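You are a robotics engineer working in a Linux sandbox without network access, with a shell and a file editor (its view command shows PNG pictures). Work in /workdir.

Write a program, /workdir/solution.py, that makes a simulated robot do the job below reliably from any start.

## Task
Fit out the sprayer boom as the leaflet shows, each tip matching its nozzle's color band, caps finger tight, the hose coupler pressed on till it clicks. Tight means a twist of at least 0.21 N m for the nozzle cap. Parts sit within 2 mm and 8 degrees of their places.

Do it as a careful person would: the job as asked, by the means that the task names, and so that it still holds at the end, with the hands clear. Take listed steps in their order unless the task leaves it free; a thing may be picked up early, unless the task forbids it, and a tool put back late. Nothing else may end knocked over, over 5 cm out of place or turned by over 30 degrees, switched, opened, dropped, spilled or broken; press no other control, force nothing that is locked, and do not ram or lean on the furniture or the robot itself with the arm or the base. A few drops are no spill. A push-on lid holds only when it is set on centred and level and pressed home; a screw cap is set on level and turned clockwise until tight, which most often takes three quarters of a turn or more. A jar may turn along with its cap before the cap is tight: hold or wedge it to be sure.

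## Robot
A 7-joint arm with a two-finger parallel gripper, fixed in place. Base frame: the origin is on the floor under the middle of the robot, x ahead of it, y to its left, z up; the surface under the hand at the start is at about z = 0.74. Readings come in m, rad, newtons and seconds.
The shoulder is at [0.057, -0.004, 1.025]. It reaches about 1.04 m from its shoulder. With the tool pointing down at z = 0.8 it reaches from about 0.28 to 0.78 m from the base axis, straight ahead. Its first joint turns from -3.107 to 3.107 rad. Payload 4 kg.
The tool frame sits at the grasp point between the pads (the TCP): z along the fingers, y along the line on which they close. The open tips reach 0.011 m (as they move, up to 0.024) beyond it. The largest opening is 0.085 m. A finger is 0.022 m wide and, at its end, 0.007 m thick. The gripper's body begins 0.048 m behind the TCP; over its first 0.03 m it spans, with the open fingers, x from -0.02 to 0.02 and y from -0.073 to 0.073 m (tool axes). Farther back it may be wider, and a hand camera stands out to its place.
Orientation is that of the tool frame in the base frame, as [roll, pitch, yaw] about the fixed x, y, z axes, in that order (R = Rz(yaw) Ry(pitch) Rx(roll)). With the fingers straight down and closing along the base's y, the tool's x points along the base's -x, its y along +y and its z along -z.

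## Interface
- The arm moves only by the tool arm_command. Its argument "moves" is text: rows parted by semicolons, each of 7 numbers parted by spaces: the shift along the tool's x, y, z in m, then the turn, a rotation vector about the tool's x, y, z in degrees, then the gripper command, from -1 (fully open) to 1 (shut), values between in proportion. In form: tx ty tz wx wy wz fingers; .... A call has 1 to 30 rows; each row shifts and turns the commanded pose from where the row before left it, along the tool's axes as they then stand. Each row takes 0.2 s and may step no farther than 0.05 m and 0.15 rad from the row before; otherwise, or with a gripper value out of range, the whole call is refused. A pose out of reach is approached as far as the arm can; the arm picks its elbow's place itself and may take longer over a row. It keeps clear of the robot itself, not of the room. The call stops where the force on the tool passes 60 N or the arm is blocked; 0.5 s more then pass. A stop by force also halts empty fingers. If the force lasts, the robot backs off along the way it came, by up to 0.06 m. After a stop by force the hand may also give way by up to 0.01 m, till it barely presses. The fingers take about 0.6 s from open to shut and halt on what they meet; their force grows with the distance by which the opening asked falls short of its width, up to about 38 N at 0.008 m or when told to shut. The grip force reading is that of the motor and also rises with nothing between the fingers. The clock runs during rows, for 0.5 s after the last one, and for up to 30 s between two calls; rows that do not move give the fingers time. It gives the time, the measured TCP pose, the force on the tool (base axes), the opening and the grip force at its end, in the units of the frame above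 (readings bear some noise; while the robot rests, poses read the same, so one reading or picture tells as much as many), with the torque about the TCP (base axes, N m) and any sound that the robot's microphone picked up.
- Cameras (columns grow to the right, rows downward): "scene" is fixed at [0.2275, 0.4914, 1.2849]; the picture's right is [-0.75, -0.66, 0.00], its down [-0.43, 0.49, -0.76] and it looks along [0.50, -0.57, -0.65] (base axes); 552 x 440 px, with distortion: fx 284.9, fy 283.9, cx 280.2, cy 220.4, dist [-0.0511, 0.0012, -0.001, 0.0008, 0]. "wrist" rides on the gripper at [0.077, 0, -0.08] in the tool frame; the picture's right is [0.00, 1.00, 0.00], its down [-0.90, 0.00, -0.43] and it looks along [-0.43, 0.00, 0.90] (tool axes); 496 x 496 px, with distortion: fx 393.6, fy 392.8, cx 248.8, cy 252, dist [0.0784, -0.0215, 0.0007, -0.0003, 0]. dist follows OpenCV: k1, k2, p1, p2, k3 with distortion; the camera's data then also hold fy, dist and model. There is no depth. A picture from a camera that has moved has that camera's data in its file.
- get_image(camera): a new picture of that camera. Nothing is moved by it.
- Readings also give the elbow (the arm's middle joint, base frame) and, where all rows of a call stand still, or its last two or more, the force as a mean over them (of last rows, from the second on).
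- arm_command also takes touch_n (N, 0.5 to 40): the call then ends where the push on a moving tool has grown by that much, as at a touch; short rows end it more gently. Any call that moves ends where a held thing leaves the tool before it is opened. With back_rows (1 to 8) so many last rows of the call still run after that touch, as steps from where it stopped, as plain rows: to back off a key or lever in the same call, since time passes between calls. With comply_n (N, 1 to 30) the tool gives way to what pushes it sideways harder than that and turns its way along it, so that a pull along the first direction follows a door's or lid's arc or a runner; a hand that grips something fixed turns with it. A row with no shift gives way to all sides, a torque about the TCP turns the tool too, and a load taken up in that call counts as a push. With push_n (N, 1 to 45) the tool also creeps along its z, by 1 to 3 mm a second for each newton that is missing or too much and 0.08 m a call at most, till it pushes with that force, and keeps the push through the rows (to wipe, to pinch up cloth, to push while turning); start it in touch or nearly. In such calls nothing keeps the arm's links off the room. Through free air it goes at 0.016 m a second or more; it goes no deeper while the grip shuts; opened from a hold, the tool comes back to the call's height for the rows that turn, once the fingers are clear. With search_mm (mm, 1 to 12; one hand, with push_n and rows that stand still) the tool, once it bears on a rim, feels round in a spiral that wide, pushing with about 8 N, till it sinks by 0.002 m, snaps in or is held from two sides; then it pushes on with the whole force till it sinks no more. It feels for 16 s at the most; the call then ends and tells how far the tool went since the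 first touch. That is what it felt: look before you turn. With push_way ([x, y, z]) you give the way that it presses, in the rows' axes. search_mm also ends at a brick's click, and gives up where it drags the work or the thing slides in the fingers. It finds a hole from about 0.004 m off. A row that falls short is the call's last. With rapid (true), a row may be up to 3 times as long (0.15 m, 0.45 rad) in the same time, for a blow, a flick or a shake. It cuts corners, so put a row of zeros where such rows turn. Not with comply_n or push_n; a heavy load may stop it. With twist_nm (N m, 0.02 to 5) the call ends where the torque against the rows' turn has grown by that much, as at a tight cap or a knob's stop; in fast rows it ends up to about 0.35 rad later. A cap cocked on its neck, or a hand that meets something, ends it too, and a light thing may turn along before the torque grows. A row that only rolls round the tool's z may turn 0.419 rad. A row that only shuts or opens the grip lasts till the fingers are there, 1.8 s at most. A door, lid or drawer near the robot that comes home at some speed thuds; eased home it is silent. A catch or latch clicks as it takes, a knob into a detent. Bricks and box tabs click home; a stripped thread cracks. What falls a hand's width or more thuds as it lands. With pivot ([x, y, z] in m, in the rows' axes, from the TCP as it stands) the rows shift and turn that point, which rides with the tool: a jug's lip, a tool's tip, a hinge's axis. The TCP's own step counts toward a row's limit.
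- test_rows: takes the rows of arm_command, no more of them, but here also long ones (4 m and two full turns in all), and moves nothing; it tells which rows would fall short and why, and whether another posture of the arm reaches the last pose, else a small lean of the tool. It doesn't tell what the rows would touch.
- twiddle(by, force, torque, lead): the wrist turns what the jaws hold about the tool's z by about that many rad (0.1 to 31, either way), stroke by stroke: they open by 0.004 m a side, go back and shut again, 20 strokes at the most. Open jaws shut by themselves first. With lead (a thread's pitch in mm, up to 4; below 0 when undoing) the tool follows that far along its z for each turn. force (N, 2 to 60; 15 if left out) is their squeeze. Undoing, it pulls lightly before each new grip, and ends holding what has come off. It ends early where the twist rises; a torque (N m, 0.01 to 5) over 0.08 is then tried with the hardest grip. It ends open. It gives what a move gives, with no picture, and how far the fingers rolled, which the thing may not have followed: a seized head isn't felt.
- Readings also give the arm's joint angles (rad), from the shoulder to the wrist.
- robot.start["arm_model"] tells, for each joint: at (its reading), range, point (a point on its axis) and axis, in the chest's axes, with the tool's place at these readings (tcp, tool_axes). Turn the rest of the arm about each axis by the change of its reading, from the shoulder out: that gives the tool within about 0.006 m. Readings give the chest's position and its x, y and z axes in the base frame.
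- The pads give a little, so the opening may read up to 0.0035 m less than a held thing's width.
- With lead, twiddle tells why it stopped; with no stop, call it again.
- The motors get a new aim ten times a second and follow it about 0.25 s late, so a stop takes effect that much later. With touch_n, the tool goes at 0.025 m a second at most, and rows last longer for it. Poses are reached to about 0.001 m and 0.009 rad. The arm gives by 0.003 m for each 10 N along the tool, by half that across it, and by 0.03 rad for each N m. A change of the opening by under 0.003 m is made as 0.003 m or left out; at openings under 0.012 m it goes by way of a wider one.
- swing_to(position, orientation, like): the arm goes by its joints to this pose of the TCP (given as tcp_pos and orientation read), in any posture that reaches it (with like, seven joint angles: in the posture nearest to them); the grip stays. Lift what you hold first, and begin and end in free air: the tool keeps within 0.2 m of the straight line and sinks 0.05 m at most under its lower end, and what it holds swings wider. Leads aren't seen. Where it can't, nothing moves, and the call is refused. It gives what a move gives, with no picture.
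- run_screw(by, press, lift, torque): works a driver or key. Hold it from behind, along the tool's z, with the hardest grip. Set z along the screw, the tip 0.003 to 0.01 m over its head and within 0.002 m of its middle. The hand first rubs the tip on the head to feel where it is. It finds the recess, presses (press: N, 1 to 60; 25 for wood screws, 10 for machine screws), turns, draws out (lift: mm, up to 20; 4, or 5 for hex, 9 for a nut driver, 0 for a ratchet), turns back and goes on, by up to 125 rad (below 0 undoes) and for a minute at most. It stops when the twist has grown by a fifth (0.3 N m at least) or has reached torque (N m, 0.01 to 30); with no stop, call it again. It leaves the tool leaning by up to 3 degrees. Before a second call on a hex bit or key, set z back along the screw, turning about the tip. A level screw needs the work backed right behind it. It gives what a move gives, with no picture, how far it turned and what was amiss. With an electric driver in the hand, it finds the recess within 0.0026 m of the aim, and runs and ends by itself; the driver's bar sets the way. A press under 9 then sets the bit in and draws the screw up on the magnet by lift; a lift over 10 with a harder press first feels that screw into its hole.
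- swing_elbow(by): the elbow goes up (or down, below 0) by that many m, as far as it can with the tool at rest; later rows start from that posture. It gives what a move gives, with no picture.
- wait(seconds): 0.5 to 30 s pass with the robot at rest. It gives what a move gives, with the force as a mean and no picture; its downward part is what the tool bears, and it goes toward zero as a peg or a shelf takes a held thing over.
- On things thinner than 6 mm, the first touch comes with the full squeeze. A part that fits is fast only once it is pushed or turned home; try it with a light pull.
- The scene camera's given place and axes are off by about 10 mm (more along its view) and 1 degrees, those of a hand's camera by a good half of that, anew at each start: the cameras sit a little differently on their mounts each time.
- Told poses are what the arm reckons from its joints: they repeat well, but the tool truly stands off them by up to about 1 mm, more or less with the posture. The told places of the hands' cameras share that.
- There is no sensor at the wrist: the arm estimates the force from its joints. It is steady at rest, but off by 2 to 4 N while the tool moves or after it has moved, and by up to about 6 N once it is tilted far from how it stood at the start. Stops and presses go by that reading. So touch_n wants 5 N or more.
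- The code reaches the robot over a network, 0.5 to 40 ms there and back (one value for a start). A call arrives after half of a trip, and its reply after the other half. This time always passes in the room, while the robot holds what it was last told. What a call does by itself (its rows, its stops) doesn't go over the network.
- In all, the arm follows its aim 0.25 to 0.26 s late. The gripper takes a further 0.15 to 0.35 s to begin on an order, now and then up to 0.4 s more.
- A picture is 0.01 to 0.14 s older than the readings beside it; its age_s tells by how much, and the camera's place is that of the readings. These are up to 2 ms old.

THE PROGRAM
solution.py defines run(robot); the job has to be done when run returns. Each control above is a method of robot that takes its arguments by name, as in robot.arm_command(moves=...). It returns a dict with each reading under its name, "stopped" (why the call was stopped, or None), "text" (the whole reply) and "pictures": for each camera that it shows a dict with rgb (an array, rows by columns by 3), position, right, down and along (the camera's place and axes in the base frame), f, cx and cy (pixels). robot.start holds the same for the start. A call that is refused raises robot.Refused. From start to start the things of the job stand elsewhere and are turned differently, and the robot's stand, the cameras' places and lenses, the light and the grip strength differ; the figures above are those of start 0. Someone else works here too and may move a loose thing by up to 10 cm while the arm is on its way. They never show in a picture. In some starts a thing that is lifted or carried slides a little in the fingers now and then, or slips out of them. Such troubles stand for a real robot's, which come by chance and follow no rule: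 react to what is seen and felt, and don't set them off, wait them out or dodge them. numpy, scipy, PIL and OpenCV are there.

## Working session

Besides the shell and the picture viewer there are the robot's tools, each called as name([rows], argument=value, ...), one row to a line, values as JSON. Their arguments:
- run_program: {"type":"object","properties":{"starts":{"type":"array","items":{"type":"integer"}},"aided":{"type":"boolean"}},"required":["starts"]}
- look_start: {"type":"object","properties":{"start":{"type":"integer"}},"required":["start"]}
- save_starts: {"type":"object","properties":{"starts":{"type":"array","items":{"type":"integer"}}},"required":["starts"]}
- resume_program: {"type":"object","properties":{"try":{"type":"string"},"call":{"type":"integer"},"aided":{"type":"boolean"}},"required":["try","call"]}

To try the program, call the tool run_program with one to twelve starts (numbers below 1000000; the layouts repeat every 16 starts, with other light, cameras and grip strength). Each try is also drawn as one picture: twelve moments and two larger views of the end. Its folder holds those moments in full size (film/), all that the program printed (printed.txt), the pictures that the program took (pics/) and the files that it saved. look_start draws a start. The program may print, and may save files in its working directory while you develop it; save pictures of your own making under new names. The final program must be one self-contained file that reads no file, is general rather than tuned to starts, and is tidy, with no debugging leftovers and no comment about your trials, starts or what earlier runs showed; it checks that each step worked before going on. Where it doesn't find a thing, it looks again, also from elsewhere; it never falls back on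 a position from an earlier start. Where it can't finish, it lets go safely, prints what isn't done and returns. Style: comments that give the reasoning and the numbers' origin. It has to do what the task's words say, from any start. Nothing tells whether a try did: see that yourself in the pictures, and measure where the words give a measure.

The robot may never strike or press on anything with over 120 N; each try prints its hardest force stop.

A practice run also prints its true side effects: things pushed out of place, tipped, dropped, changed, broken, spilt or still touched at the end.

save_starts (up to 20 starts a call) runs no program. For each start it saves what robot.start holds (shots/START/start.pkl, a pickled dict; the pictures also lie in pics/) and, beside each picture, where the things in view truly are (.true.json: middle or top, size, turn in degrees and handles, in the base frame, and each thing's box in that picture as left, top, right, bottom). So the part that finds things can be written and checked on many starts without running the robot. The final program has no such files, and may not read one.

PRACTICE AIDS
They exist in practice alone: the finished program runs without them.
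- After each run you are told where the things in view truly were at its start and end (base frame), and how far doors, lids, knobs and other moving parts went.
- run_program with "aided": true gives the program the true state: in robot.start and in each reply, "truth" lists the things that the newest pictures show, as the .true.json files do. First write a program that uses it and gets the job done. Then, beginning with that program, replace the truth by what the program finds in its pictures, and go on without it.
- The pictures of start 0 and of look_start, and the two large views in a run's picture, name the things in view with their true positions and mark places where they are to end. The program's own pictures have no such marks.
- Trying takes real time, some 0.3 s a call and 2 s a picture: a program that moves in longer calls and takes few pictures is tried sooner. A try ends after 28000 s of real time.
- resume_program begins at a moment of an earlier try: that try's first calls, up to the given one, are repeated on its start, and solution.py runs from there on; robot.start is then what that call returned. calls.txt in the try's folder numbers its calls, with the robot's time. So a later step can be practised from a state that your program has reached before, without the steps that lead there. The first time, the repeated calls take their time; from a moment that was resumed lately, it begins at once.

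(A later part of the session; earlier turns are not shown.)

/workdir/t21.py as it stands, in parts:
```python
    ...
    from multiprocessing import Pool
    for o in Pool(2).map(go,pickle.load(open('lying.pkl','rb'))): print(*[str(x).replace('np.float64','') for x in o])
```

run_program(starts=[801,803,811,813,815], aided=true)

```text
start 801: the program crashed; ended at 553 s after 294 calls; force stops 2, the hardest at 60 N; side effects: none; picture: runs/079_start801/film.png
truly, at the start (base frame, m): nozzle strainer middle [0.333, -0.627, 0.756], turned 90.0 degrees; nozzle strainer middle [0.495, -0.494, 0.756], turned 14.0 degrees; nozzle cap middle [0.4, -0.48, 0.748], turned 161.0 degrees; nozzle cap middle [0.01, -0.566, 0.748], turned -151.0 degrees; nozzle cap middle [0.148, -0.5, 0.748], turned -55.0 degrees; hose coupler middle [0.239, -0.611, 0.755], turned 27.0 degrees; nozzle rack middle [0.422, -0.554, 0.756], turned 178.0 degrees
truly, at the end (base frame, m): nozzle strainer middle [0.333, -0.627, 0.756], turned 90.0 degrees; nozzle strainer middle [0.495, -0.494, 0.756], turned 14.0 degrees; nozzle cap middle [0.4, -0.48, 0.748], turned 161.0 degrees; nozzle cap middle [0.01, -0.566, 0.748], turned -151.0 degrees; nozzle cap middle [0.148, -0.5, 0.748], turned -55.0 degrees; hose coupler middle [0.239, -0.611, 0.755], turned 27.0 degrees
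Traceback (most recent call last):
  File "solution.py", line 1961, in run
    F.travel(at_height(F.arm.shoulder + 0.4 * direction(1.5), 1.1), hand_axes(1.5))
    ~~~~~~~~^^^^^^^^^^^^^^^^^^^^^^^^^^^^^^^^^^^^^^^^^^^^^^^^^^^^^^^^^^^^^^^^^^^^^^^
  File "solution.py", line 1359, in travel
    raise Trouble(f"a move ended early ({arm.reading['stopped']})")
<run_path>.Trouble: a move ended early (None)

start 803: the program ran to its end; ended at 525 s after 293 calls; force stops 0; side effects: none; picture: runs/079_start803/film.png
truly, at the start (base frame, m): nozzle strainer middle [0.719, 0.443, 0.756], turned 19.0 degrees; sealing washer middle [0.646, 0.339, 0.769], turned -96.0 degrees; red spray tip middle [0.634, 0.133, 0.748], turned -163.0 degrees; nozzle strainer middle [0.626, 0.2, 0.756], turned 107.0 degrees; sealing washer middle [0.642, 0.299, 0.769], turned -96.0 degrees; yellow spray tip middle [0.517, 0.254, 0.748], turned 151.0 degrees; nozzle strainer middle [0.543, 0.419, 0.756], turned 114.0 degrees; sealing washer middle [0.638, 0.259, 0.769], turned -96.0 degrees; blue spray tip middle [0.537, 0.012, 0.748], turned -98.0 degrees; nozzle cap middle [0.581, 0.066, 0.748], turned 178.0 degrees; nozzle cap middle [0.554, -0.097, 0.748], turned -163.0 degrees; nozzle cap middle [0.579, 0.13, 0.748], turned -128.0 degrees; hose coupler middle [0.65, -0.162, 0.755], turned 173.0 degrees
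truly, at the end (base frame, m): nozzle strainer middle [0.719, 0.443, 0.756], turned 19.0 degrees; sealing washer middle [0.646, 0.339, 0.769], turned -96.0 degrees; red spray tip middle [0.634, 0.133, 0.748], turned -163.0 degrees; nozzle strainer middle [0.626, 0.2, 0.756], turned 107.0 degrees; sealing washer middle [0.541, 0.33, 0.742], turned -107.0 degrees; yellow spray tip middle [0.517, 0.254, 0.748], turned 151.0 degrees; nozzle strainer middle [0.543, 0.419, 0.756], turned 114.0 degrees; blue spray tip middle [0.537, 0.012, 0.748], turned -98.0 degrees; nozzle cap middle [0.581, 0.066, 0.748], turned 177.0 degrees; nozzle cap middle [0.554, -0.097, 0.748], turned -163.0 degrees; nozzle cap middle [0.579, 0.13, 0.748], turned -128.0 degrees; hose coupler middle [0.65, -0.162, 0.755], turned 173.0 degrees

start 811: the program ran to its end; ended at 522 s after 294 calls; force stops 0; side effects: none; picture: runs/079_start811/film.png
truly, at the start (base frame, m): sealing washer middle [0.631, 0.367, 0.769], turned -87.0 degrees; red spray tip middle [0.689, 0.294, 0.748], turned 14.0 degrees; nozzle strainer middle [0.5, 0.398, 0.756], turned -43.0 degrees; sealing washer middle [0.633, 0.327, 0.769], turned -87.0 degrees; yellow spray tip middle [0.554, -0.004, 0.748], turned 151.0 degrees; nozzle strainer middle [0.654, 0.139, 0.756], turned -46.0 degrees; sealing washer middle [0.635, 0.287, 0.769], turned -87.0 degrees; blue spray tip middle [0.535, 0.062, 0.748], turned 131.0 degrees; nozzle cap middle [0.671, -0.053, 0.748], turned -167.0 degrees; nozzle cap middle [0.527, 0.307, 0.748], turned 45.0 degrees; nozzle cap middle [0.511, 0.127, 0.748], turned 122.0 degrees; hose coupler middle [0.637, 0.196, 0.755], turned -95.0 degrees; nozzle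 rack middle [0.63, 0.387, 0.756], turned -87.0 degrees
truly, at the end (base frame, m): yellow spray tip middle [0.554, -0.004, 0.748], turned 151.0 degrees; nozzle strainer middle [0.654, 0.139, 0.756], turned -46.0 degrees; nozzle cap middle [0.671, -0.053, 0.748], turned -167.0 degrees; nozzle cap middle [0.527, 0.307, 0.748], turned 45.0 degrees; nozzle cap middle [0.511, 0.127, 0.748], turned 122.0 degrees; hose coupler middle [0.637, 0.196, 0.755], turned -95.0 degrees

start 813: the program ran to its end; ended at 565 s after 305 calls; force stops 0; side effects: none; picture: runs/079_start813/film.png
truly, at the start (base frame, m): nozzle strainer middle [0.446, 0.415, 0.756], turned 168.0 degrees; sealing washer middle [0.57, 0.25, 0.769], turned -90.0 degrees; red spray tip middle [0.576, 0.116, 0.748], turned -145.0 degrees; nozzle strainer middle [0.768, 0.157, 0.756], turned -27.0 degrees; sealing washer middle [0.57, 0.21, 0.769], turned -90.0 degrees; yellow spray tip middle [0.465, 0.191, 0.748], turned -83.0 degrees; nozzle strainer middle [0.666, 0.421, 0.756], turned -131.0 degrees; sealing washer middle [0.57, 0.17, 0.769], turned -90.0 degrees; blue spray tip middle [0.594, 0.024, 0.748], turned 32.0 degrees; nozzle cap middle [0.634, 0.214, 0.748], turned -163.0 degrees; nozzle cap middle [0.605, -0.03, 0.748], turned -164.0 degrees; nozzle cap middle [0.533, -0.035, 0.748], turned -172.0 degrees; hose coupler middle [0.624, -0.173, 0.755], turned -94.0 degrees
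truly, at the end (base frame, m): nozzle strainer middle [0.446, 0.415, 0.756], turned 168.0 degrees; red spray tip middle [0.576, 0.116, 0.748], turned -145.0 degrees; nozzle strainer middle [0.768, 0.157, 0.756], turned -27.0 degrees; sealing washer middle [0.57, 0.21, 0.769], turned -90.0 degrees; yellow spray tip middle [0.465, 0.191, 0.748], turned -83.0 degrees; nozzle strainer middle [0.666, 0.421, 0.756], turned -131.0 degrees; sealing washer middle [0.57, 0.17, 0.769], turned -90.0 degrees; blue spray tip middle [0.594, 0.024, 0.748], turned 32.0 degrees; nozzle cap middle [0.634, 0.214, 0.748], turned -163.0 degrees; nozzle cap middle [0.605, -0.03, 0.748], turned -164.0 degrees; nozzle cap middle [0.533, -0.035, 0.748], turned -172.0 degrees; hose coupler middle [0.624, -0.173, 0.755], turned -94.0 degrees

start 815: the program ran to its end; ended at 553 s after 301 calls; force stops 1, the hardest at 60 N; side effects: none; picture: runs/079_start815/film.png
truly, at the start (base frame, m): nozzle strainer middle [0.604, -0.024, 0.756], turned 31.0 degrees; sealing washer middle [0.554, 0.325, 0.769], turned -93.0 degrees; red spray tip middle [0.49, -0.098, 0.748], turned 53.0 degrees; nozzle strainer middle [0.451, 0.367, 0.756], turned 53.0 degrees; sealing washer middle [0.552, 0.285, 0.769], turned -93.0 degrees; yellow spray tip middle [0.566, 0.069, 0.748], turned -85.0 degrees; nozzle strainer middle [0.561, 0.184, 0.756], turned 69.0 degrees; sealing washer middle [0.549, 0.245, 0.769], turned -93.0 degrees; blue spray tip middle [0.604, 0.029, 0.748], turned -42.0 degrees; nozzle cap middle [0.598, 0.12, 0.748], turned -66.0 degrees; nozzle cap middle [0.468, 0.258, 0.748], turned -16.0 degrees; nozzle cap middle [0.489, 0.047, 0.748],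 turned -125.0 degrees; hose coupler middle [0.621, -0.147, 0.755], turned -23.0 degrees; nozzle rack middle [0.555, 0.345, 0.756], turned -93.0 degrees
truly, at the end (base frame, m): nozzle strainer middle [0.604, -0.024, 0.756], turned 31.0 degrees; sealing washer middle [0.531, -0.029, 0.742], turned 22.0 degrees; red spray tip middle [0.49, -0.098, 0.748], turned 53.0 degrees; nozzle strainer middle [0.451, 0.367, 0.756], turned 53.0 degrees; yellow spray tip middle [0.566, 0.069, 0.748], turned -85.0 degrees; nozzle strainer middle [0.561, 0.184, 0.756], turned 69.0 degrees; blue spray tip middle [0.604, 0.029, 0.748], turned -42.0 degrees; nozzle cap middle [0.598, 0.12, 0.748], turned -66.0 degrees; nozzle cap middle [0.468, 0.258, 0.748], turned -16.0 degrees; nozzle cap middle [0.489, 0.047, 0.748], turned -125.0 degrees; hose coupler middle [0.621, -0.147, 0.755], turned -23.0 degrees
```

```bash
cd /workdir && cat runs/079*/log.txt | grep "^CG" | sed -E 's/^CG //; s/\.000//g; s/(\.[0-9])00/\1/g; s/np.float64//; s/[(),]//g; s/a move ended early stopped in//' | sort -n | awk '{k=$1" "$2; $1=$2=""; if(k!=p) printf "\n%s:",k; p=k; printf "%s|",$0}' | sed 's/  ok//g'; echo
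```

```text
0 0: 12.3 0.6 0| 12.3 0.8 1| 12.5 0.4 0| 12.5 0.5 0| 12.7 -0.5 0| 12.7 -0.6 1| 12.9 0.1 0| 12.9 0.4 0| 12.9 0.4 0| 12.9 0.4 1|
15 7.5: 12.3 0.2 1| 12.3 0.3 1| 12.3 0.9 0| 12.5 0.2 0| 12.5 0.4 0| 12.7 -0.2 0| 12.9 0.4 0| 12.9 0.4 1| 12.9 0.8 0| 13.2 -0.4 0|
15 9.3:  FAIL ok 12.7 row 13: the held thing left t| 12.3 -0.3 0| 12.3 0.0 1| 12.5 0.3 0| 12.5 0.6 0| 12.5 0.7 0| 12.7 -0.5 0| 12.9 -0.4 3| 12.9 0.1 0| 12.9 0.8 0|
30 7.5:  FAIL peg 0 row 8: the held thing left th| 12.3 -0.0 1| 12.3 0.9 1| 12.5 0.4 0| 12.5 1.0 1| 12.9 0.0 2| 12.9 0.2 1| 12.9 0.4 2| 12.9 1.5 1| 13.2 -0.1 2|
30 9.3: 12.3 1.1 0| 12.5 1.3 1| 12.7 -0.1 0| 12.9 -0.3 0| 12.9 -0.3 0| 12.9 0.3 0| 12.9 0.5 0| 12.9 0.5 1| 12.9 0.5 1| 13.2 -0.5 0|
45 7.5: 12.3 0.9 0| 12.3 1.2 0| 12.5 0.7 0| 12.7 -0.6 0| 12.9 0.5 2| 12.9 0.6 1| 12.9 0.8 1| 12.9 1.0 2| 13.2 -0.6 0| 13.2 0.2 2|
45 9.3: 12.3 0.6 0| 12.3 1.0 0| 12.5 0.1 0| 12.5 0.9 1| 12.7 -1.3 0| 12.7 0.2 0| 12.9 -0.3 2| 12.9 0.3 1| 12.9 0.6 0| 12.9 1.2 1|
```

```bash
cd /workdir && ls && wc -l src/* && cat build.sh final.sh lg.sh sub.py
```

```text
A.pkl
B.pkl
R.npy
W.pkl
__pycache__
ba.py
ba2.py
build.sh
cand_061.py
cand_062.py
cand_065.py
data.py
dbg.py
exp_cap.py
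exp_drop.py
exp_k1.py
exp_k2.py
exp_k3.py
exp_log.py
exp_m1.py
exp_m2.py
exp_m3.py
exp_m4.py
exp_q.py
exp_r.py
exp_rel.py
exp_rows.py
exp_s.py
exp_survey.py
exp_unwind.py
exp_unwind2.py
exp_w.py
exp_w10.py
exp_w11.py
exp_w12.py
exp_w13.py
exp_w14.py
exp_w15.py
exp_w16.py
exp_w17.py
exp_w18.py
exp_w19.py
exp_w2.py
exp_w20.py
exp_w3.py
exp_w4.py
exp_w5.py
exp_w6.py
exp_w7.py
exp_w8.py
exp_w9.py
explore_lib.py
fallback_048.py
fallback_054.py
fallback_067.py
fcal.py
final.sh
geo.py
lg.sh
lying.pkl
main.py
mock.py
mock2.py
model.py
mont.py
nz.sh
nz2.sh
par.py
pics
pics.py
rows.pkl
runs
short.sh
shots
solution.py
src
src_old1
src_old2
src_old3
src_old4
src_old5
src_pin
start0
sub.py
t1.py
t10.py
t11.py
t12.py
t13.py
t14.py
t15.py
t16.py
t17.py
t18.py
t19.py
t2.py
t20.py
t21.py
t22.py
t23.py
t24.py
t25.py
t26.py
t27.py
t28.py
t29.py
t3.py
t30.py
t31.py
t32.py
t33.py
t34.py
t35.py
t36.py
t37.py
t38.py
t39.py
t4.py
t40.py
t41.py
t42.py
t43.py
t44.py
t45.py
t46.py
t47.py
t48.py
t49.py
t5.py
t50.py
t51.py
t52.py
t6.py
t7.py
t8.py
t9.py
v
viz.py
  105 src/10_base.py
  170 src/20_arm.py
  155 src/30_view.py
  141 src/35_solids.py
  128 src/37_fit.py
   33 src/40_calib.py
  320 src/50_bench.py
  266 src/60_plan.py
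  186 src/65_scout.py
  393 src/70_job.py
 1897 total
cd /workdir; cat src/[0-9]*.py dbg.py > main.py; cat main.py $1 > solution.py
cd /workdir; cat src/[0-9]*.py | grep -vE '^\s*(note|keep|stash)\(' > solution.py
python -m py_compile solution.py && grep -nE '(^|[^_])\b(note|keep|stash)\(' solution.py; wc -l solution.py; awk 'length>120' solution.py | wc -l
for d in "$@"; do echo "== $d"; grep -E "^the |^TROUBLE|^PRINT (Giv|The)|detour" runs/$d/log.txt | sed -E 's/^the ([a-z]+ )?([a-z]{3})[a-z]* on the ([a-z]).*pitch (-?[0-9]+).*/\2>\3\4/; s/^TROUBLE (the (red |blue |yellow )?[a-z]+ )?/!/; s/ detour.*/det/; s/is not where it was seen/moved/; s/Not done.*//; s/lies where it cannot be taken/NOGRIP/; s/is not between the pads/pads/; s/has slid in the fingers/slid/; s/no .* is to be seen/UNSEEN/; s/is not [io]n (its|the) .*/notin/; s/stood askew/askew/; s/did not go onto its seat/noseat/; s/met something.*/met/; s/PRINT The boom.*/DONE/' | uniq -c | sed -E 's/^ *1 //; s/^ *([0-9]+) /\1x/' | tr '\n' ' ' | cut -c1-1500; echo; done
def sub(f,a,b,n=1):
    f='/workdir/src/'+[x for x in __import__('os').listdir('/workdir/src') if x.startswith(f)][0]
    s=open(f).read();assert s.count(a)>=1,(f,a);open(f,'w').write(s.replace(a,b) if n==0 else s.replace(a,b,n))
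def between(f,a,b,new):
    f='/workdir/src/'+[x for x in __import__('os').listdir('/workdir/src') if x.startswith(f)][0]
    s=open(f).read();i=s.index(a);j=s.index(b,i) if b else len(s);open(f,'w').write(s[:i]+new+s[j:])
```

```bash
cd /workdir && cat src/10_base* src/20_arm*
```

```text
"""Fits out the sprayer boom: a strainer, a washer, the matching tip and a cap
on each nozzle, then the hose coupler on the inlet.

The hand's camera surveys the bench, and models of the round parts are fitted to
its pictures. Each part is looked at again before it is taken and before it is
set on, and is checked on its seat: by sight, by the cap's twist or by the
coupler's click. A part that was moved or has slipped is sought and fitted anew.
"""

import collections
import contextlib
import functools
import itertools
import weakref

import cv2
import numpy as np
from scipy import ndimage
from scipy.optimize import least_squares
from scipy.spatial.transform import Rotation

MM = 1e-3
DEG = np.pi / 180
TURN = 2 * np.pi
UP = np.array([0.0, 0.0, 1.0])
TABLE_Z = 0.74            # as given; refined from the pictures of the boom
MAX_OPENING = 85 * MM


class Trouble(Exception):
    """A step that could not be done."""


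# ---------------------------------------------------------------- geometry

def unit(v):
    return v / np.maximum(np.linalg.norm(v, axis=-1, keepdims=True), 1e-12)


def flat(v):
    return np.asarray(v, float) * [1, 1, 0]


def at_height(p, z):
    return np.array([p[0], p[1], z])


def apart(a, b):
    """Distance seen from above."""
    return np.linalg.norm(flat(a - b), axis=-1)


def direction(angle, slope=0.0):
    return np.array([np.cos(angle) * np.cos(slope), np.sin(angle) * np.cos(slope), np.sin(slope)])


def bearing(v):
    return np.arctan2(v[1], v[0])


def wrap(angle, lowest=-np.pi):
    return (angle - lowest) % (2 * np.pi) + lowest


def ramp(value, zero, one):
    return np.clip((value - zero) / (one - zero), 0, 1)


def turn(rotvec):
    return cv2.Rodrigues(np.asarray(rotvec, float))[0]


def rotvec(matrix):
    return Rotation.from_matrix(matrix).as_rotvec()


def angle_between(a, b):
    return np.arctan2(np.linalg.norm(np.cross(a, b)), a @ b)


def swing(a, b):
    """The shortest turn (rotation vector) from direction a to direction b."""
    return unit(np.cross(a, b)) * angle_between(a, b)


def hand_axes(heading, lean=(0, 0, 0)):
    """Fingers down with the camera on the side `heading`, then turned by `lean`."""
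    return turn(lean) @ turn(UP * heading) @ np.diag([1.0, -1.0, -1.0])


def pitched(heading, pitch):
    """Hand axes turned about the closing line; a positive pitch lowers the camera."""
    return hand_axes(heading, pitch * direction(heading + np.pi / 2))


def heading_and_lean(axes):
    lean = swing(-UP, axes[:, 2])
    return bearing(turn(-lean) @ axes[:, 0]), lean


def fingertip_reach(opening):
    """How far the tips stand beyond the TCP. Each finger swings on a 57.5 mm
    link, which gives the stated 11 mm when open and 24 mm when shut."""
    return np.sqrt((57.5 * MM) ** 2 - (opening / 2 - 5.7 * MM) ** 2) - 33.1 * MM


# --------------------------------------------------------------------- arm

TOUCH = 8                 # N; the force reading wanders by up to 6 N in free air


class Arm:
    """Moves to absolute poses. Rows are steps from the commanded pose, which
    no reading tells, so it is kept here as aim_p and aim_axes."""

    # The last joint ends where the camera faces the robot, so headings are
    # counted from "camera outward" and never turned across that side.
    LOWEST_ROLL = -160 * DEG
    LEAST_STRETCH, MOST_STRETCH = 0.36, 0.975       # just inside the elbow's range

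    def __init__(self, robot):
        self.robot = robot
        model = robot.start["arm_model"]
        joints = np.array(model["point"])
        self.shoulder = np.array(robot.start["chest position"]) + at_height(joints[0], joints[1, 2])
        self.upper_arm = np.linalg.norm(joints[3] - joints[1])
        self.forearm = np.linalg.norm(joints[5] - joints[3])
        self.hand = np.linalg.norm(model["tcp"] - joints[5])
        self.width = MAX_OPENING      # the opening asked
        self.clicked = False
        self._note(robot.start)
        self.aim_here()

    def _note(self, reading):
        self.reading = reading
        self.p = np.array(reading["tcp_pos"])
        self.axes = Rotation.from_euler("xyz", reading["orientation"]).as_matrix()
        self.opening = reading["opening"]
        self.force = np.array(reading.get("mean force", reading["contact_force"]))
        self.clicked |= any(sound in (reading.get("heard") or "") for sound in ("snap", "click"))

    def aim_here(self):
        """Counts the next rows from the measured pose, as the robot does after a stop."""
        self.aim_p, self.aim_axes = self.p, self.axes

    def on_aim(self):
        """Whether the tool is where it was sent, to little over the stated 1 mm and 0.009 rad."""
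        return (np.linalg.norm(self.p - self.aim_p) < 1.5 * MM
                and np.linalg.norm(rotvec(self.axes.T @ self.aim_axes)) < 0.012)

    def azimuth(self, p):
        return bearing(p - self.shoulder)

    def roll(self, p, heading):
        return wrap(heading - self.azimuth(p), self.LOWEST_ROLL)

    def stretch(self, p, axes):
        """Shoulder-to-wrist distance as a share of the straight arm's."""
        wrist = p - self.hand * axes[:, 2]
        return np.linalg.norm(wrist - self.shoulder) / (self.upper_arm + self.forearm)

    def ease(self, p, axes):
        """How far a pose is from the arm's limits, with the elbow on top: under 0
        is too near, 1 is easy. The wrist bends by 117 degrees at most, and the
        joints beside it end at 175 degrees."""
        to_wrist = p - self.hand * axes[:, 2] - self.shoulder
        span = np.linalg.norm(to_wrist)
        side = unit(np.cross(UP, to_wrist))
        cosine = (self.forearm ** 2 + span ** 2 - self.upper_arm ** 2) / (2 * self.forearm * span)
        forearm = turn(side * np.arccos(np.clip(cosine, -1, 1))) @ to_wrist / span
        # Where the wrist is nearly straight, the elbow takes up a sideways lean.
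        hinge, bend = np.cross(forearm, axes[:, 2]) + 0.3 * side, angle_between(forearm, axes[:, 2]) / DEG
        roll = max(angle_between(hinge, -axes[:, 1]), abs(self.roll(p, heading_and_lean(axes)[0]))) / DEG
        stretch = self.stretch(p, axes)
        return min(1, (self.MOST_STRETCH - stretch) / 0.04, (stretch - self.LEAST_STRETCH) / 0.04, (112 - bend) / 10,
                   (75 - angle_between(hinge, side) / DEG) / 20, (155 - roll) / 20)

    def within_reach(self, p, axes):
        """The pose, leaning outward or inward as little as the arm's length asks."""
        about = np.cross(direction(self.azimuth(p)), UP)
        for _ in range(45):
            stretch = self.stretch(p, axes)
            if self.LEAST_STRETCH <= stretch <= self.MOST_STRETCH:
                break
            axes = turn(about * DEG * np.sign(stretch - self.LEAST_STRETCH)) @ axes
        return p, axes

    def follow(self, poses, **options):
        """Runs through the poses, in rows short enough to be taken. Returns
        whether all of them were run."""
        rows = []
        p, axes = self.aim_p, self.aim_axes
        for next_p, next_axes in poses:
            count = int(max(np.linalg.norm(next_p - p) / 0.048, np.linalg.norm(rotvec(axes.T @ next_axes)) / 0.145)) + 1
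            for left in range(count, 0, -1):
                # The robot takes shifts in whole tenths of a millimetre; the next row makes up the rest.
                shift = np.round(axes.T @ (next_p - p) / left, 4)
                spin = np.round(rotvec(axes.T @ next_axes) / left / DEG, 2)
                p, axes = p + axes @ shift, axes @ turn(spin * DEG)
                numbers = [*shift, *spin, 1 - 2 * self.width / MAX_OPENING]
                rows.append((" ".join(f"{number:.4f}" for number in numbers), p, axes))
        for first in range(0, len(rows), 30):
            batch = rows[first:first + 30]
            self._note(self.robot.arm_command(moves="; ".join(row[0] for row in batch), **options))
            _, self.aim_p, self.aim_axes = batch[-1]
            if self.reading["stopped"] or "out of reach" in self.reading["text"]:
                note("  STOP", self.reading["stopped"], self.reading["text"].split("]]")[-1].replace("\n", " ")[:150], self.p, self.force, self.reading["joint angles"])
                self.aim_here()
                return False
        return True

    def line(self, start, end, step=35 * MM, turn_step=0.12):
        """Poses along a straight line, turning the way that the wrist allows."""
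        (p0, axes0), (p1, axes1) = start, end
        heading0, lean0 = heading_and_lean(axes0)
        heading1, lean1 = heading_and_lean(axes1)
        spin = (self.roll(p1, heading1) - self.roll(p0, heading0)
                + wrap(self.azimuth(p1) - self.azimuth(p0)))
        count = int(max(np.linalg.norm(p1 - p0) / step,
                        (abs(spin) + np.linalg.norm(lean1 - lean0)) / turn_step)) + 1
        return [(p0 + s * (p1 - p0), hand_axes(heading0 + s * spin, lean0 + s * (lean1 - lean0)))
                for s in np.arange(1, count + 1) / count]

    def move(self, p, axes=None, step=35 * MM, **options):
        end = (p, self.aim_axes if axes is None else axes)
        poses = self.line((self.aim_p, self.aim_axes), end, step)
        # The extra row lets the arm come to rest before a picture is taken.
        return self.follow(poses + [end], **options)

    def feel_to(self, p, axes=None):
        """Moves gently, ending at a touch. Returns whether the way was free."""
        return self.move(p, axes, step=5 * MM, touch_n=TOUCH)

    def settle(self, p, axes, point, tolerance=0.5 * MM):
        """Comes down to a pose so that a point of the tool stands at its place.
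        Friction in the joints swallows small corrections and scatters each
        landing by 0.25 mm, so it lands anew, corrected by half the error, till
        one is near enough. Returns whether the way was free."""
        aim = p
        for count in range(25):
            lift = 0 if count else 4 * MM
            way = [(aim + height * UP, axes) for height in (4 * MM, 4 * MM, (4 * MM + lift) / 2, lift, lift)]
            if not self.follow(self.line((self.aim_p, self.aim_axes), way[0], 5 * MM) + way[1:], touch_n=TOUCH):
                return False
            error = p + lift * UP + axes @ point - self.p - self.axes @ point
            if count and np.linalg.norm(error / [tolerance, tolerance, 0.55 * MM]) < 1 + count / 12:
                break
            aim = aim + error * (0.5 if count else 1)
        note("   settle", count, error / MM)
        return True

    def set_opening(self, width):
        self.width = np.clip(width, 0, MAX_OPENING)
        self.follow([(self.aim_p, self.aim_axes)] * 2)

    def holds(self):
        """Empty jaws go on to the opening asked, which reads true to 0.5 mm, and rest there."""
        return self.opening > self.width + 0.6 * MM and self.reading["finger_force"] > 2

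    def bear(self, force):
        """Steps toward pressing straight down with a force. The arm gives by at
        least 0.15 mm for each newton, so the step never goes too far."""
        self.move(self.aim_p + (self.force - force * UP) * 0.15 * MM)

    def perch(self, azimuth):
        """A place in free air, higher than all that stands on the bench."""
        return at_height(self.shoulder + 0.4 * direction(azimuth), 1.08)

    def elbow_up(self, azimuth):
        """Swings to a plumb pose at the perch, in the posture with the elbow on top."""
        self._note(self.robot.swing_to(
            position=self.perch(azimuth).tolist(),
            orientation=Rotation.from_matrix(hand_axes(azimuth)).as_euler("xyz").tolist(),
            like=[float(azimuth), 0.3, 0.0, 1.5, 0.0, 1.3, 0.0]))
        self.aim_here()
```

```bash
cd /workdir && cat src/60_plan*
```

```text
# ------------------------------------------------------------------- grips

# Cross sections (z, x from, x to, y from, y to) in mm: of a finger, from the
# middle of its pad's tip edge, and of the hand with its camera, from the TCP.
FINGER = [(0, -11, 11, 0, 8), (-8, -11, 11, 0, 13), (-36, -13, 13, 0, 27), (-38, -19.5, 19.5, 0, 28),
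          (-50, -20, 20, 0, 34)]
HAND = [(-28, -22, 22, -58, 58), (-46, -24, 24, -77, 77), (-75, -26, 26, -78, 78), (-83, -68, 52, -72, 72),
        (-135, -68, 102, -55, 55), (-200, -58, 102, -58, 58), (-340, -60, 60, -60, 60)]
CAMERA = [(-60, 24, 128, -38, 38), (-140, 24, 128, -54, 54)]

# Where a part is gripped, in mm: its width, the height on it, and how far
# behind the fingertips that point lies. The pads do not fit into a nozzle, so
# small parts are held by the very tips; a washer squeezes out unless they span its edge.
HOLDS = {STRAINER: (17.3, 31, 3.8), WASHER: (17.5, 1.9, 2.5), CAP: (33.6, 10.5, 6.5), COUPLER: (31.4, 19, 9),
         **{tip: (12, 9.5, 3.8) for tip in TIPS.values()}}
# The body of a fallen tip lies too near the table, so that is taken by its collar.
FALLEN_HOLDS = {**HOLDS, **{tip: (17.6, 1.15, 3) for tip in TIPS.values()}}
# Likewise a strainer that stands on its collar is taken by its body.
UPENDED_HOLDS = {**FALLEN_HOLDS, STRAINER: (10.4, 8, 4)}
LONG_PARTS = (STRAINER, COUPLER)      # the others are squat
HOVER = 50 * MM           # from this far above, a part or seat is in sight and out of the fingers' shadow
OFFSETS = np.array([0, 5, -5, 7.5, -7.5, 9.3, -9.3]) * MM       # of a part from the middle of the 22 mm wide pads
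HEADING_STEP = 5 * DEG


def skin(sections, step):
    """Points about `step` mm apart on the first section and the sides."""
    sections = np.array(sections, float)
    points = []
    for a, b in zip(sections, sections[1:]):
        for z, x0, x1, y0, y1 in np.linspace(a, b, int((a[0] - b[0]) / (1.5 * step)) + 1, endpoint=False):
            xs, ys = (np.linspace(low, high, int((high - low) / step) + 2) for low, high in ((x0, x1), (y0, y1)))
            points += [(x, y, z) for x in xs for y in ys if z == sections[0, 0] or x in (x0, x1) or y in (y0, y1)]
    return np.array(points) * MM


@functools.lru_cache(maxsize=None)
def hand_points(opening):
    finger = skin(FINGER, 6) + [0, opening / 2, fingertip_reach(opening)]
    return np.concatenate([finger, finger * [1, -1, 1], skin(CAMERA, 18), skin(HAND, 18)])


def cheapest(options):
    return min(filter(None, options), key=lambda option: option.cost, default=None)


class Grip:
    """A way to hold a part: with the part upright, the hand is pitched by
    `pitch`, and the gripped point lies `offset` from the pads' middle line."""

    def __init__(self, part, pitch, offset):
        holds = HOLDS if part.axis[2] > 0.7 else FALLEN_HOLDS if part.axis[2] > -0.7 else UPENDED_HOLDS
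        self.width, height, depth = np.array(holds[part.shape]) * MM
        self.least_width = self.width
        self.point = np.array([offset, 0, fingertip_reach(self.width) - depth])
        axis = pitched(0, pitch).T @ UP
        self.part = Body(part.shape, self.point - height * axis, axis)      # in tool axes

    @property
    def pitch(self):
        return np.arctan2(-self.part.axis[0], -self.part.axis[2])

    def fits(self):
        """Whether the pads stay off any collar that is wider than the grip."""
        across = np.outer(np.linspace(-1, 1, 9), np.cross(self.part.axis, [0, 1, 0]))
        for radius, height in self.part.shape.section:
            if 2 * radius > self.width + MM:
                chord = self.part.at(height) + across * np.sqrt(radius ** 2 - self.width ** 2 / 4)
                if np.any((abs(chord[:, 0]) < 12 * MM) & (chord[:, 2] < fingertip_reach(self.width) + 0.8 * MM)):
                    return False
        return True

    def pose(self, body, heading):
        """The tool's pose when the part is where `body` is."""
        axes = body.carried().axes @ pitched(heading, self.pitch)
        return body.p - axes @ self.part.p, axes

    def shut_on(self, part):
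        """Notes where the part truly is in tool axes; shutting centres it between the pads."""
        self.part = Body(part.shape, part.p * [1, 0, 1], part.axis * [1, 0, 1])


class RoughGrip:
    """Holds a lying part askew or by its ends, where there is no room for a
    proper grip. It may turn between the pads, so it is only laid down elsewhere."""

    def __init__(self, part, pitch, offset, skew):
        length, radius = part.shape.height, part.shape.radius
        self.width = round(length * abs(np.sin(skew)) + 2 * radius * abs(np.cos(skew)), 4)
        self.least_width, self.pitch, self.skew = min(length, radius), pitch, skew
        self.point = np.array([offset, 0, fingertip_reach(self.least_width) - radius / 2])
        axis = pitched(skew, pitch)[0]
        self.part = Body(part.shape, self.point - length / 2 * axis, axis)

    def pose(self, body, heading):
        axes = pitched(heading + self.skew, self.pitch)
        return body.middle - axes @ self.point, axes

    def shut_on(self, _part):
        """Laying the part down needs no more exact place."""


class Stance:
    """The hand at a part: where it takes it or lets it go, `lift` above its place."""

    def __init__(self, grip, body, heading, opening, lift, cost):
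        self.grip, self.body, self.heading = grip, body, heading
        self.opening, self.lift, self.cost = opening, lift, cost

    def pose(self, above=0.0):
        p, axes = self.grip.pose(self.body, self.heading)
        return p + (self.lift + above) * UP, axes


Transfer = collections.namedtuple("Transfer", "cost take give")


class Planner:
    """Chooses grips that the arm can reach and that keep the hand off everything
    else. A cost of 1 weighs as much as leaning the hand by 15 degrees."""

    def __init__(self, arm, bench, mount):
        self.arm, self.bench, self.mount = arm, bench, mount
        self.failed = []      # poses from which a part could not be taken

    def stances(self, grip, body, giving=False, seat=None, without=()):
        """For each heading, clockwise through the wrist's range, a stance or None.
        The hand stays as much higher as its pads need to clear the table or the
        `seat`; only when `giving` may that be more than a trifle."""
        arm, bench = self.arm, self.bench
        floor = bench.floor(body.middle, below=body.bottom + 3 * MM)
        blocks = bench.blocks([body, *without])
        blocks = blocks[blocks[:, 6] > floor + MM]
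        own = apart(blocks[:, :3], seat.p) < 3 * MM if seat else np.zeros(len(blocks), bool)
        blocks, below = blocks[~own], blocks[own]
        if body.lying:
            headings = bearing(body.axis) + np.array([0, np.pi])        # the pads close level
        else:
            headings = arm.azimuth(body.p) + np.arange(36, -36, -1) * HEADING_STEP
        for heading in headings:
            p, axes = grip.pose(body, heading)
            ease = min(arm.ease(p, axes), arm.ease(p + HOVER * UP, axes))
            shut = p + hand_points(grip.least_width) @ axes.T
            lift = max(0, floor + 0.1 * MM - shut[:, 2].min())
            if ease < 0 or lift > (8 if giving else 3) * MM:
                yield None
                continue
            lift = (below[:, 6] + 0.2 * MM - shut[:, 2:])[bench.beside(shut, below) < 0.5 * MM].max(initial=lift)
            eye = p + axes @ self.mount.place + HOVER * UP
            hidden = not giving and any(other.hides(eye, body.middle[None])[0] for other in bench.near(body.p, [body]))
            likeness = sum(ramp(np.linalg.norm(p - q) / 0.03 + np.linalg.norm(axes - turned), 1.5, 0)
                           for q, turned in self.failed)
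            cost = (1.5 * (1 - ease) + 2 * hidden + 2 * likeness + lift / (3 * MM)
                    + 0.1 * abs(arm.roll(p, heading_and_lean(axes)[0])))
            options = []
            # A narrower opening is the last resort in a tight place.
            for spare, penalty in ((12 * MM, 0), (7 * MM, 0.6), (4 * MM, 1.5)):
                gap = bench.clearance(p + lift * UP + hand_points(grip.width + spare) @ axes.T, blocks)
                if gap > 0:
                    tight = 3 * ramp(gap, 10 * MM, 0) ** 2 + 2 * ramp(gap, 2 * MM, 0)
                    options.append(Stance(grip, body, heading, grip.width + spare, lift, cost + penalty + tight))
                if not -4 * MM < gap < 6 * MM:
                    break
            yield cheapest(options)

    def grips(self, part, goal):
        """The grips that serve both attitudes, with their costs. The hand leans
        by 55 degrees at most: beyond that its body meets the table."""
        tilts = np.array([angle_between(UP, body.axis) for body in (part, goal)])
        for offset in OFFSETS:
            cost = (abs(offset) / (8 * MM)) ** 3
            for pitch, side in itertools.product(tilts.mean() + np.arange(-55, 56, 5) * DEG, (-1, 1)):
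                grip, lean = Grip(part, side * pitch, offset), abs(pitch - tilts).max()
                if pitch > -side * DEG and lean < 56 * DEG and grip.fits():
                    yield cost + lean / (15 * DEG), grip
            if part.lying and abs(goal.axis[2]) < 0.3:
                for pitch, skew in itertools.product(np.arange(-40, 41, 10) * DEG, np.arange(0, 180, 15) * DEG):
                    grip = RoughGrip(part, pitch, offset, skew)
                    yield 2 + cost + abs(pitch) / (15 * DEG) + abs(np.sin(2 * skew)), grip

    def transfer(self, part, goals, seat=None, without=()):
        """The easiest Transfer of a part to one of some goals of the same slope, or None."""
        best = None
        for cost, grip in sorted(self.grips(part, goals[0]), key=lambda entry: entry[0]) if goals else ():
            if best and cost > best.cost:
                break
            if part.lying and not any(self.stances(grip, part, without=without)):       # quick to rule out
                continue
            give = cheapest(stance for goal in goals
                            for stance in self.stances(grip, goal, True, seat, [part, *without]))
            if give and (not best or cost + give.cost < best.cost):
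                take = cheapest(self.stances(grip, part, without=without))
                best = cheapest([best, take and Transfer(cost + take.cost + give.cost, take, give)])
        return best

    def free_spots(self):
        """Places on the table before the boom, the roomiest and easiest to reach first."""
        bench = self.bench
        spots = table_grid(bench.at(0, -0.14), (0.2, 0.06), 0.02, bench.table, bench.heading).reshape(-1, 3)
        room = np.minimum(bench.beside(spots, bench.blocks()).min(axis=1), 0.09)
        order = np.argsort(0.1 * abs(apart(spots, self.arm.shoulder) - 0.5) - room)
        chosen = []
        for spot in spots[order][room[order] > 0.035]:
            if all(apart(spot, other) > 0.07 for other in chosen):
                chosen.append(spot)
        return chosen[:3]

    @staticmethod
    def rests(shape, spot, slope):
        """A part on a spot, with its axis climbing by `slope` degrees, pointing all ways."""
        for yaw in range(0, 1 if slope == 90 else 360, 30):
            rest = Body(shape, spot, direction(yaw * DEG, slope * DEG))
            rest.p += flat(spot - rest.middle) + (spot[2] - rest.bottom) * UP
            yield rest

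    def put_away(self, grip):
        """A stance that stands the held part on a free spot, else lays it there, or None."""
        shape = grip.part.shape
        for slope, spot in itertools.product((90, LYING_SLOPE[shape]), self.free_spots()):
            stance = cheapest(stance for rest in self.rests(shape, spot, slope)
                              for stance in self.stances(grip, rest, giving=True))
            if stance:
                return stance
        return None

    def detour(self, part, goal, seat):
        """A Transfer to a free spot, or None. There the part is stood on its
        foot; else, if it is squat, let go at a slant from which it rights
        itself; else laid down, or nearly so, where it is handy to take anew."""
        def onward(rest):
            if part.shape in LONG_PARTS:
                return self.transfer(rest, [goal], seat, [part])
            slants = self.rests(part.shape, at_height(rest.middle, rest.bottom), 65)
            return self.transfer(rest, list(slants), without=[part])

        for slope in [90] + [65] * (part.shape not in LONG_PARTS) + [LYING_SLOPE[part.shape], -20]:
            rests = [rest for spot in self.free_spots() for rest in self.rests(part.shape, spot, slope)]
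            handy = sorted(filter(None, map(onward, rests if slope < 45 else ())), key=lambda option: option.cost)
            transfer = self.transfer(part, [option.take.body for option in handy[:6]]) or self.transfer(part, rests)
            if transfer:
                return transfer
        return None

    def direct(self, part, goal, seat):
        """A Transfer straight to a seat, or None."""
        if part.axis[2] < 0.99 and part.shape not in LONG_PARTS:
            return None       # a squat part's attitude shows too vaguely for that
        # Off a flat top a washer can only be taken plumb. Where the hand has to
        # lean to reach the nozzle, the washer leans with it and goes in edge first.
        slopes = (90, 78, 66) if part.shape is WASHER else (90,)
        inward = self.arm.azimuth(goal.p) + np.pi
        goals = (Body(part.shape, goal.p, direction(inward, slope * DEG)) for slope in slopes)
        return next(filter(None, (self.transfer(part, [goal], seat) for goal in goals)), None)

    def stroke(self, cap, nozzle):
        """The run of stances for the best clockwise stroke on a cap."""
        runs = []
        for pitch in np.array([0, -10, 10, -20, 20, -28, 28, -35]) * DEG:
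            stances = self.stances(Grip(cap, pitch, 0), cap, True, nozzle)
            groups = itertools.groupby(stances, lambda stance: bool(stance) and stance.cost < 2.2)
            runs += [list(run) for usable, run in groups if usable]
        if not runs:
            raise Trouble("there is no room to turn the cap")
        return max(runs, key=lambda run: len(run) / (1 + abs(run[0].grip.pitch) / (30 * DEG)))
```

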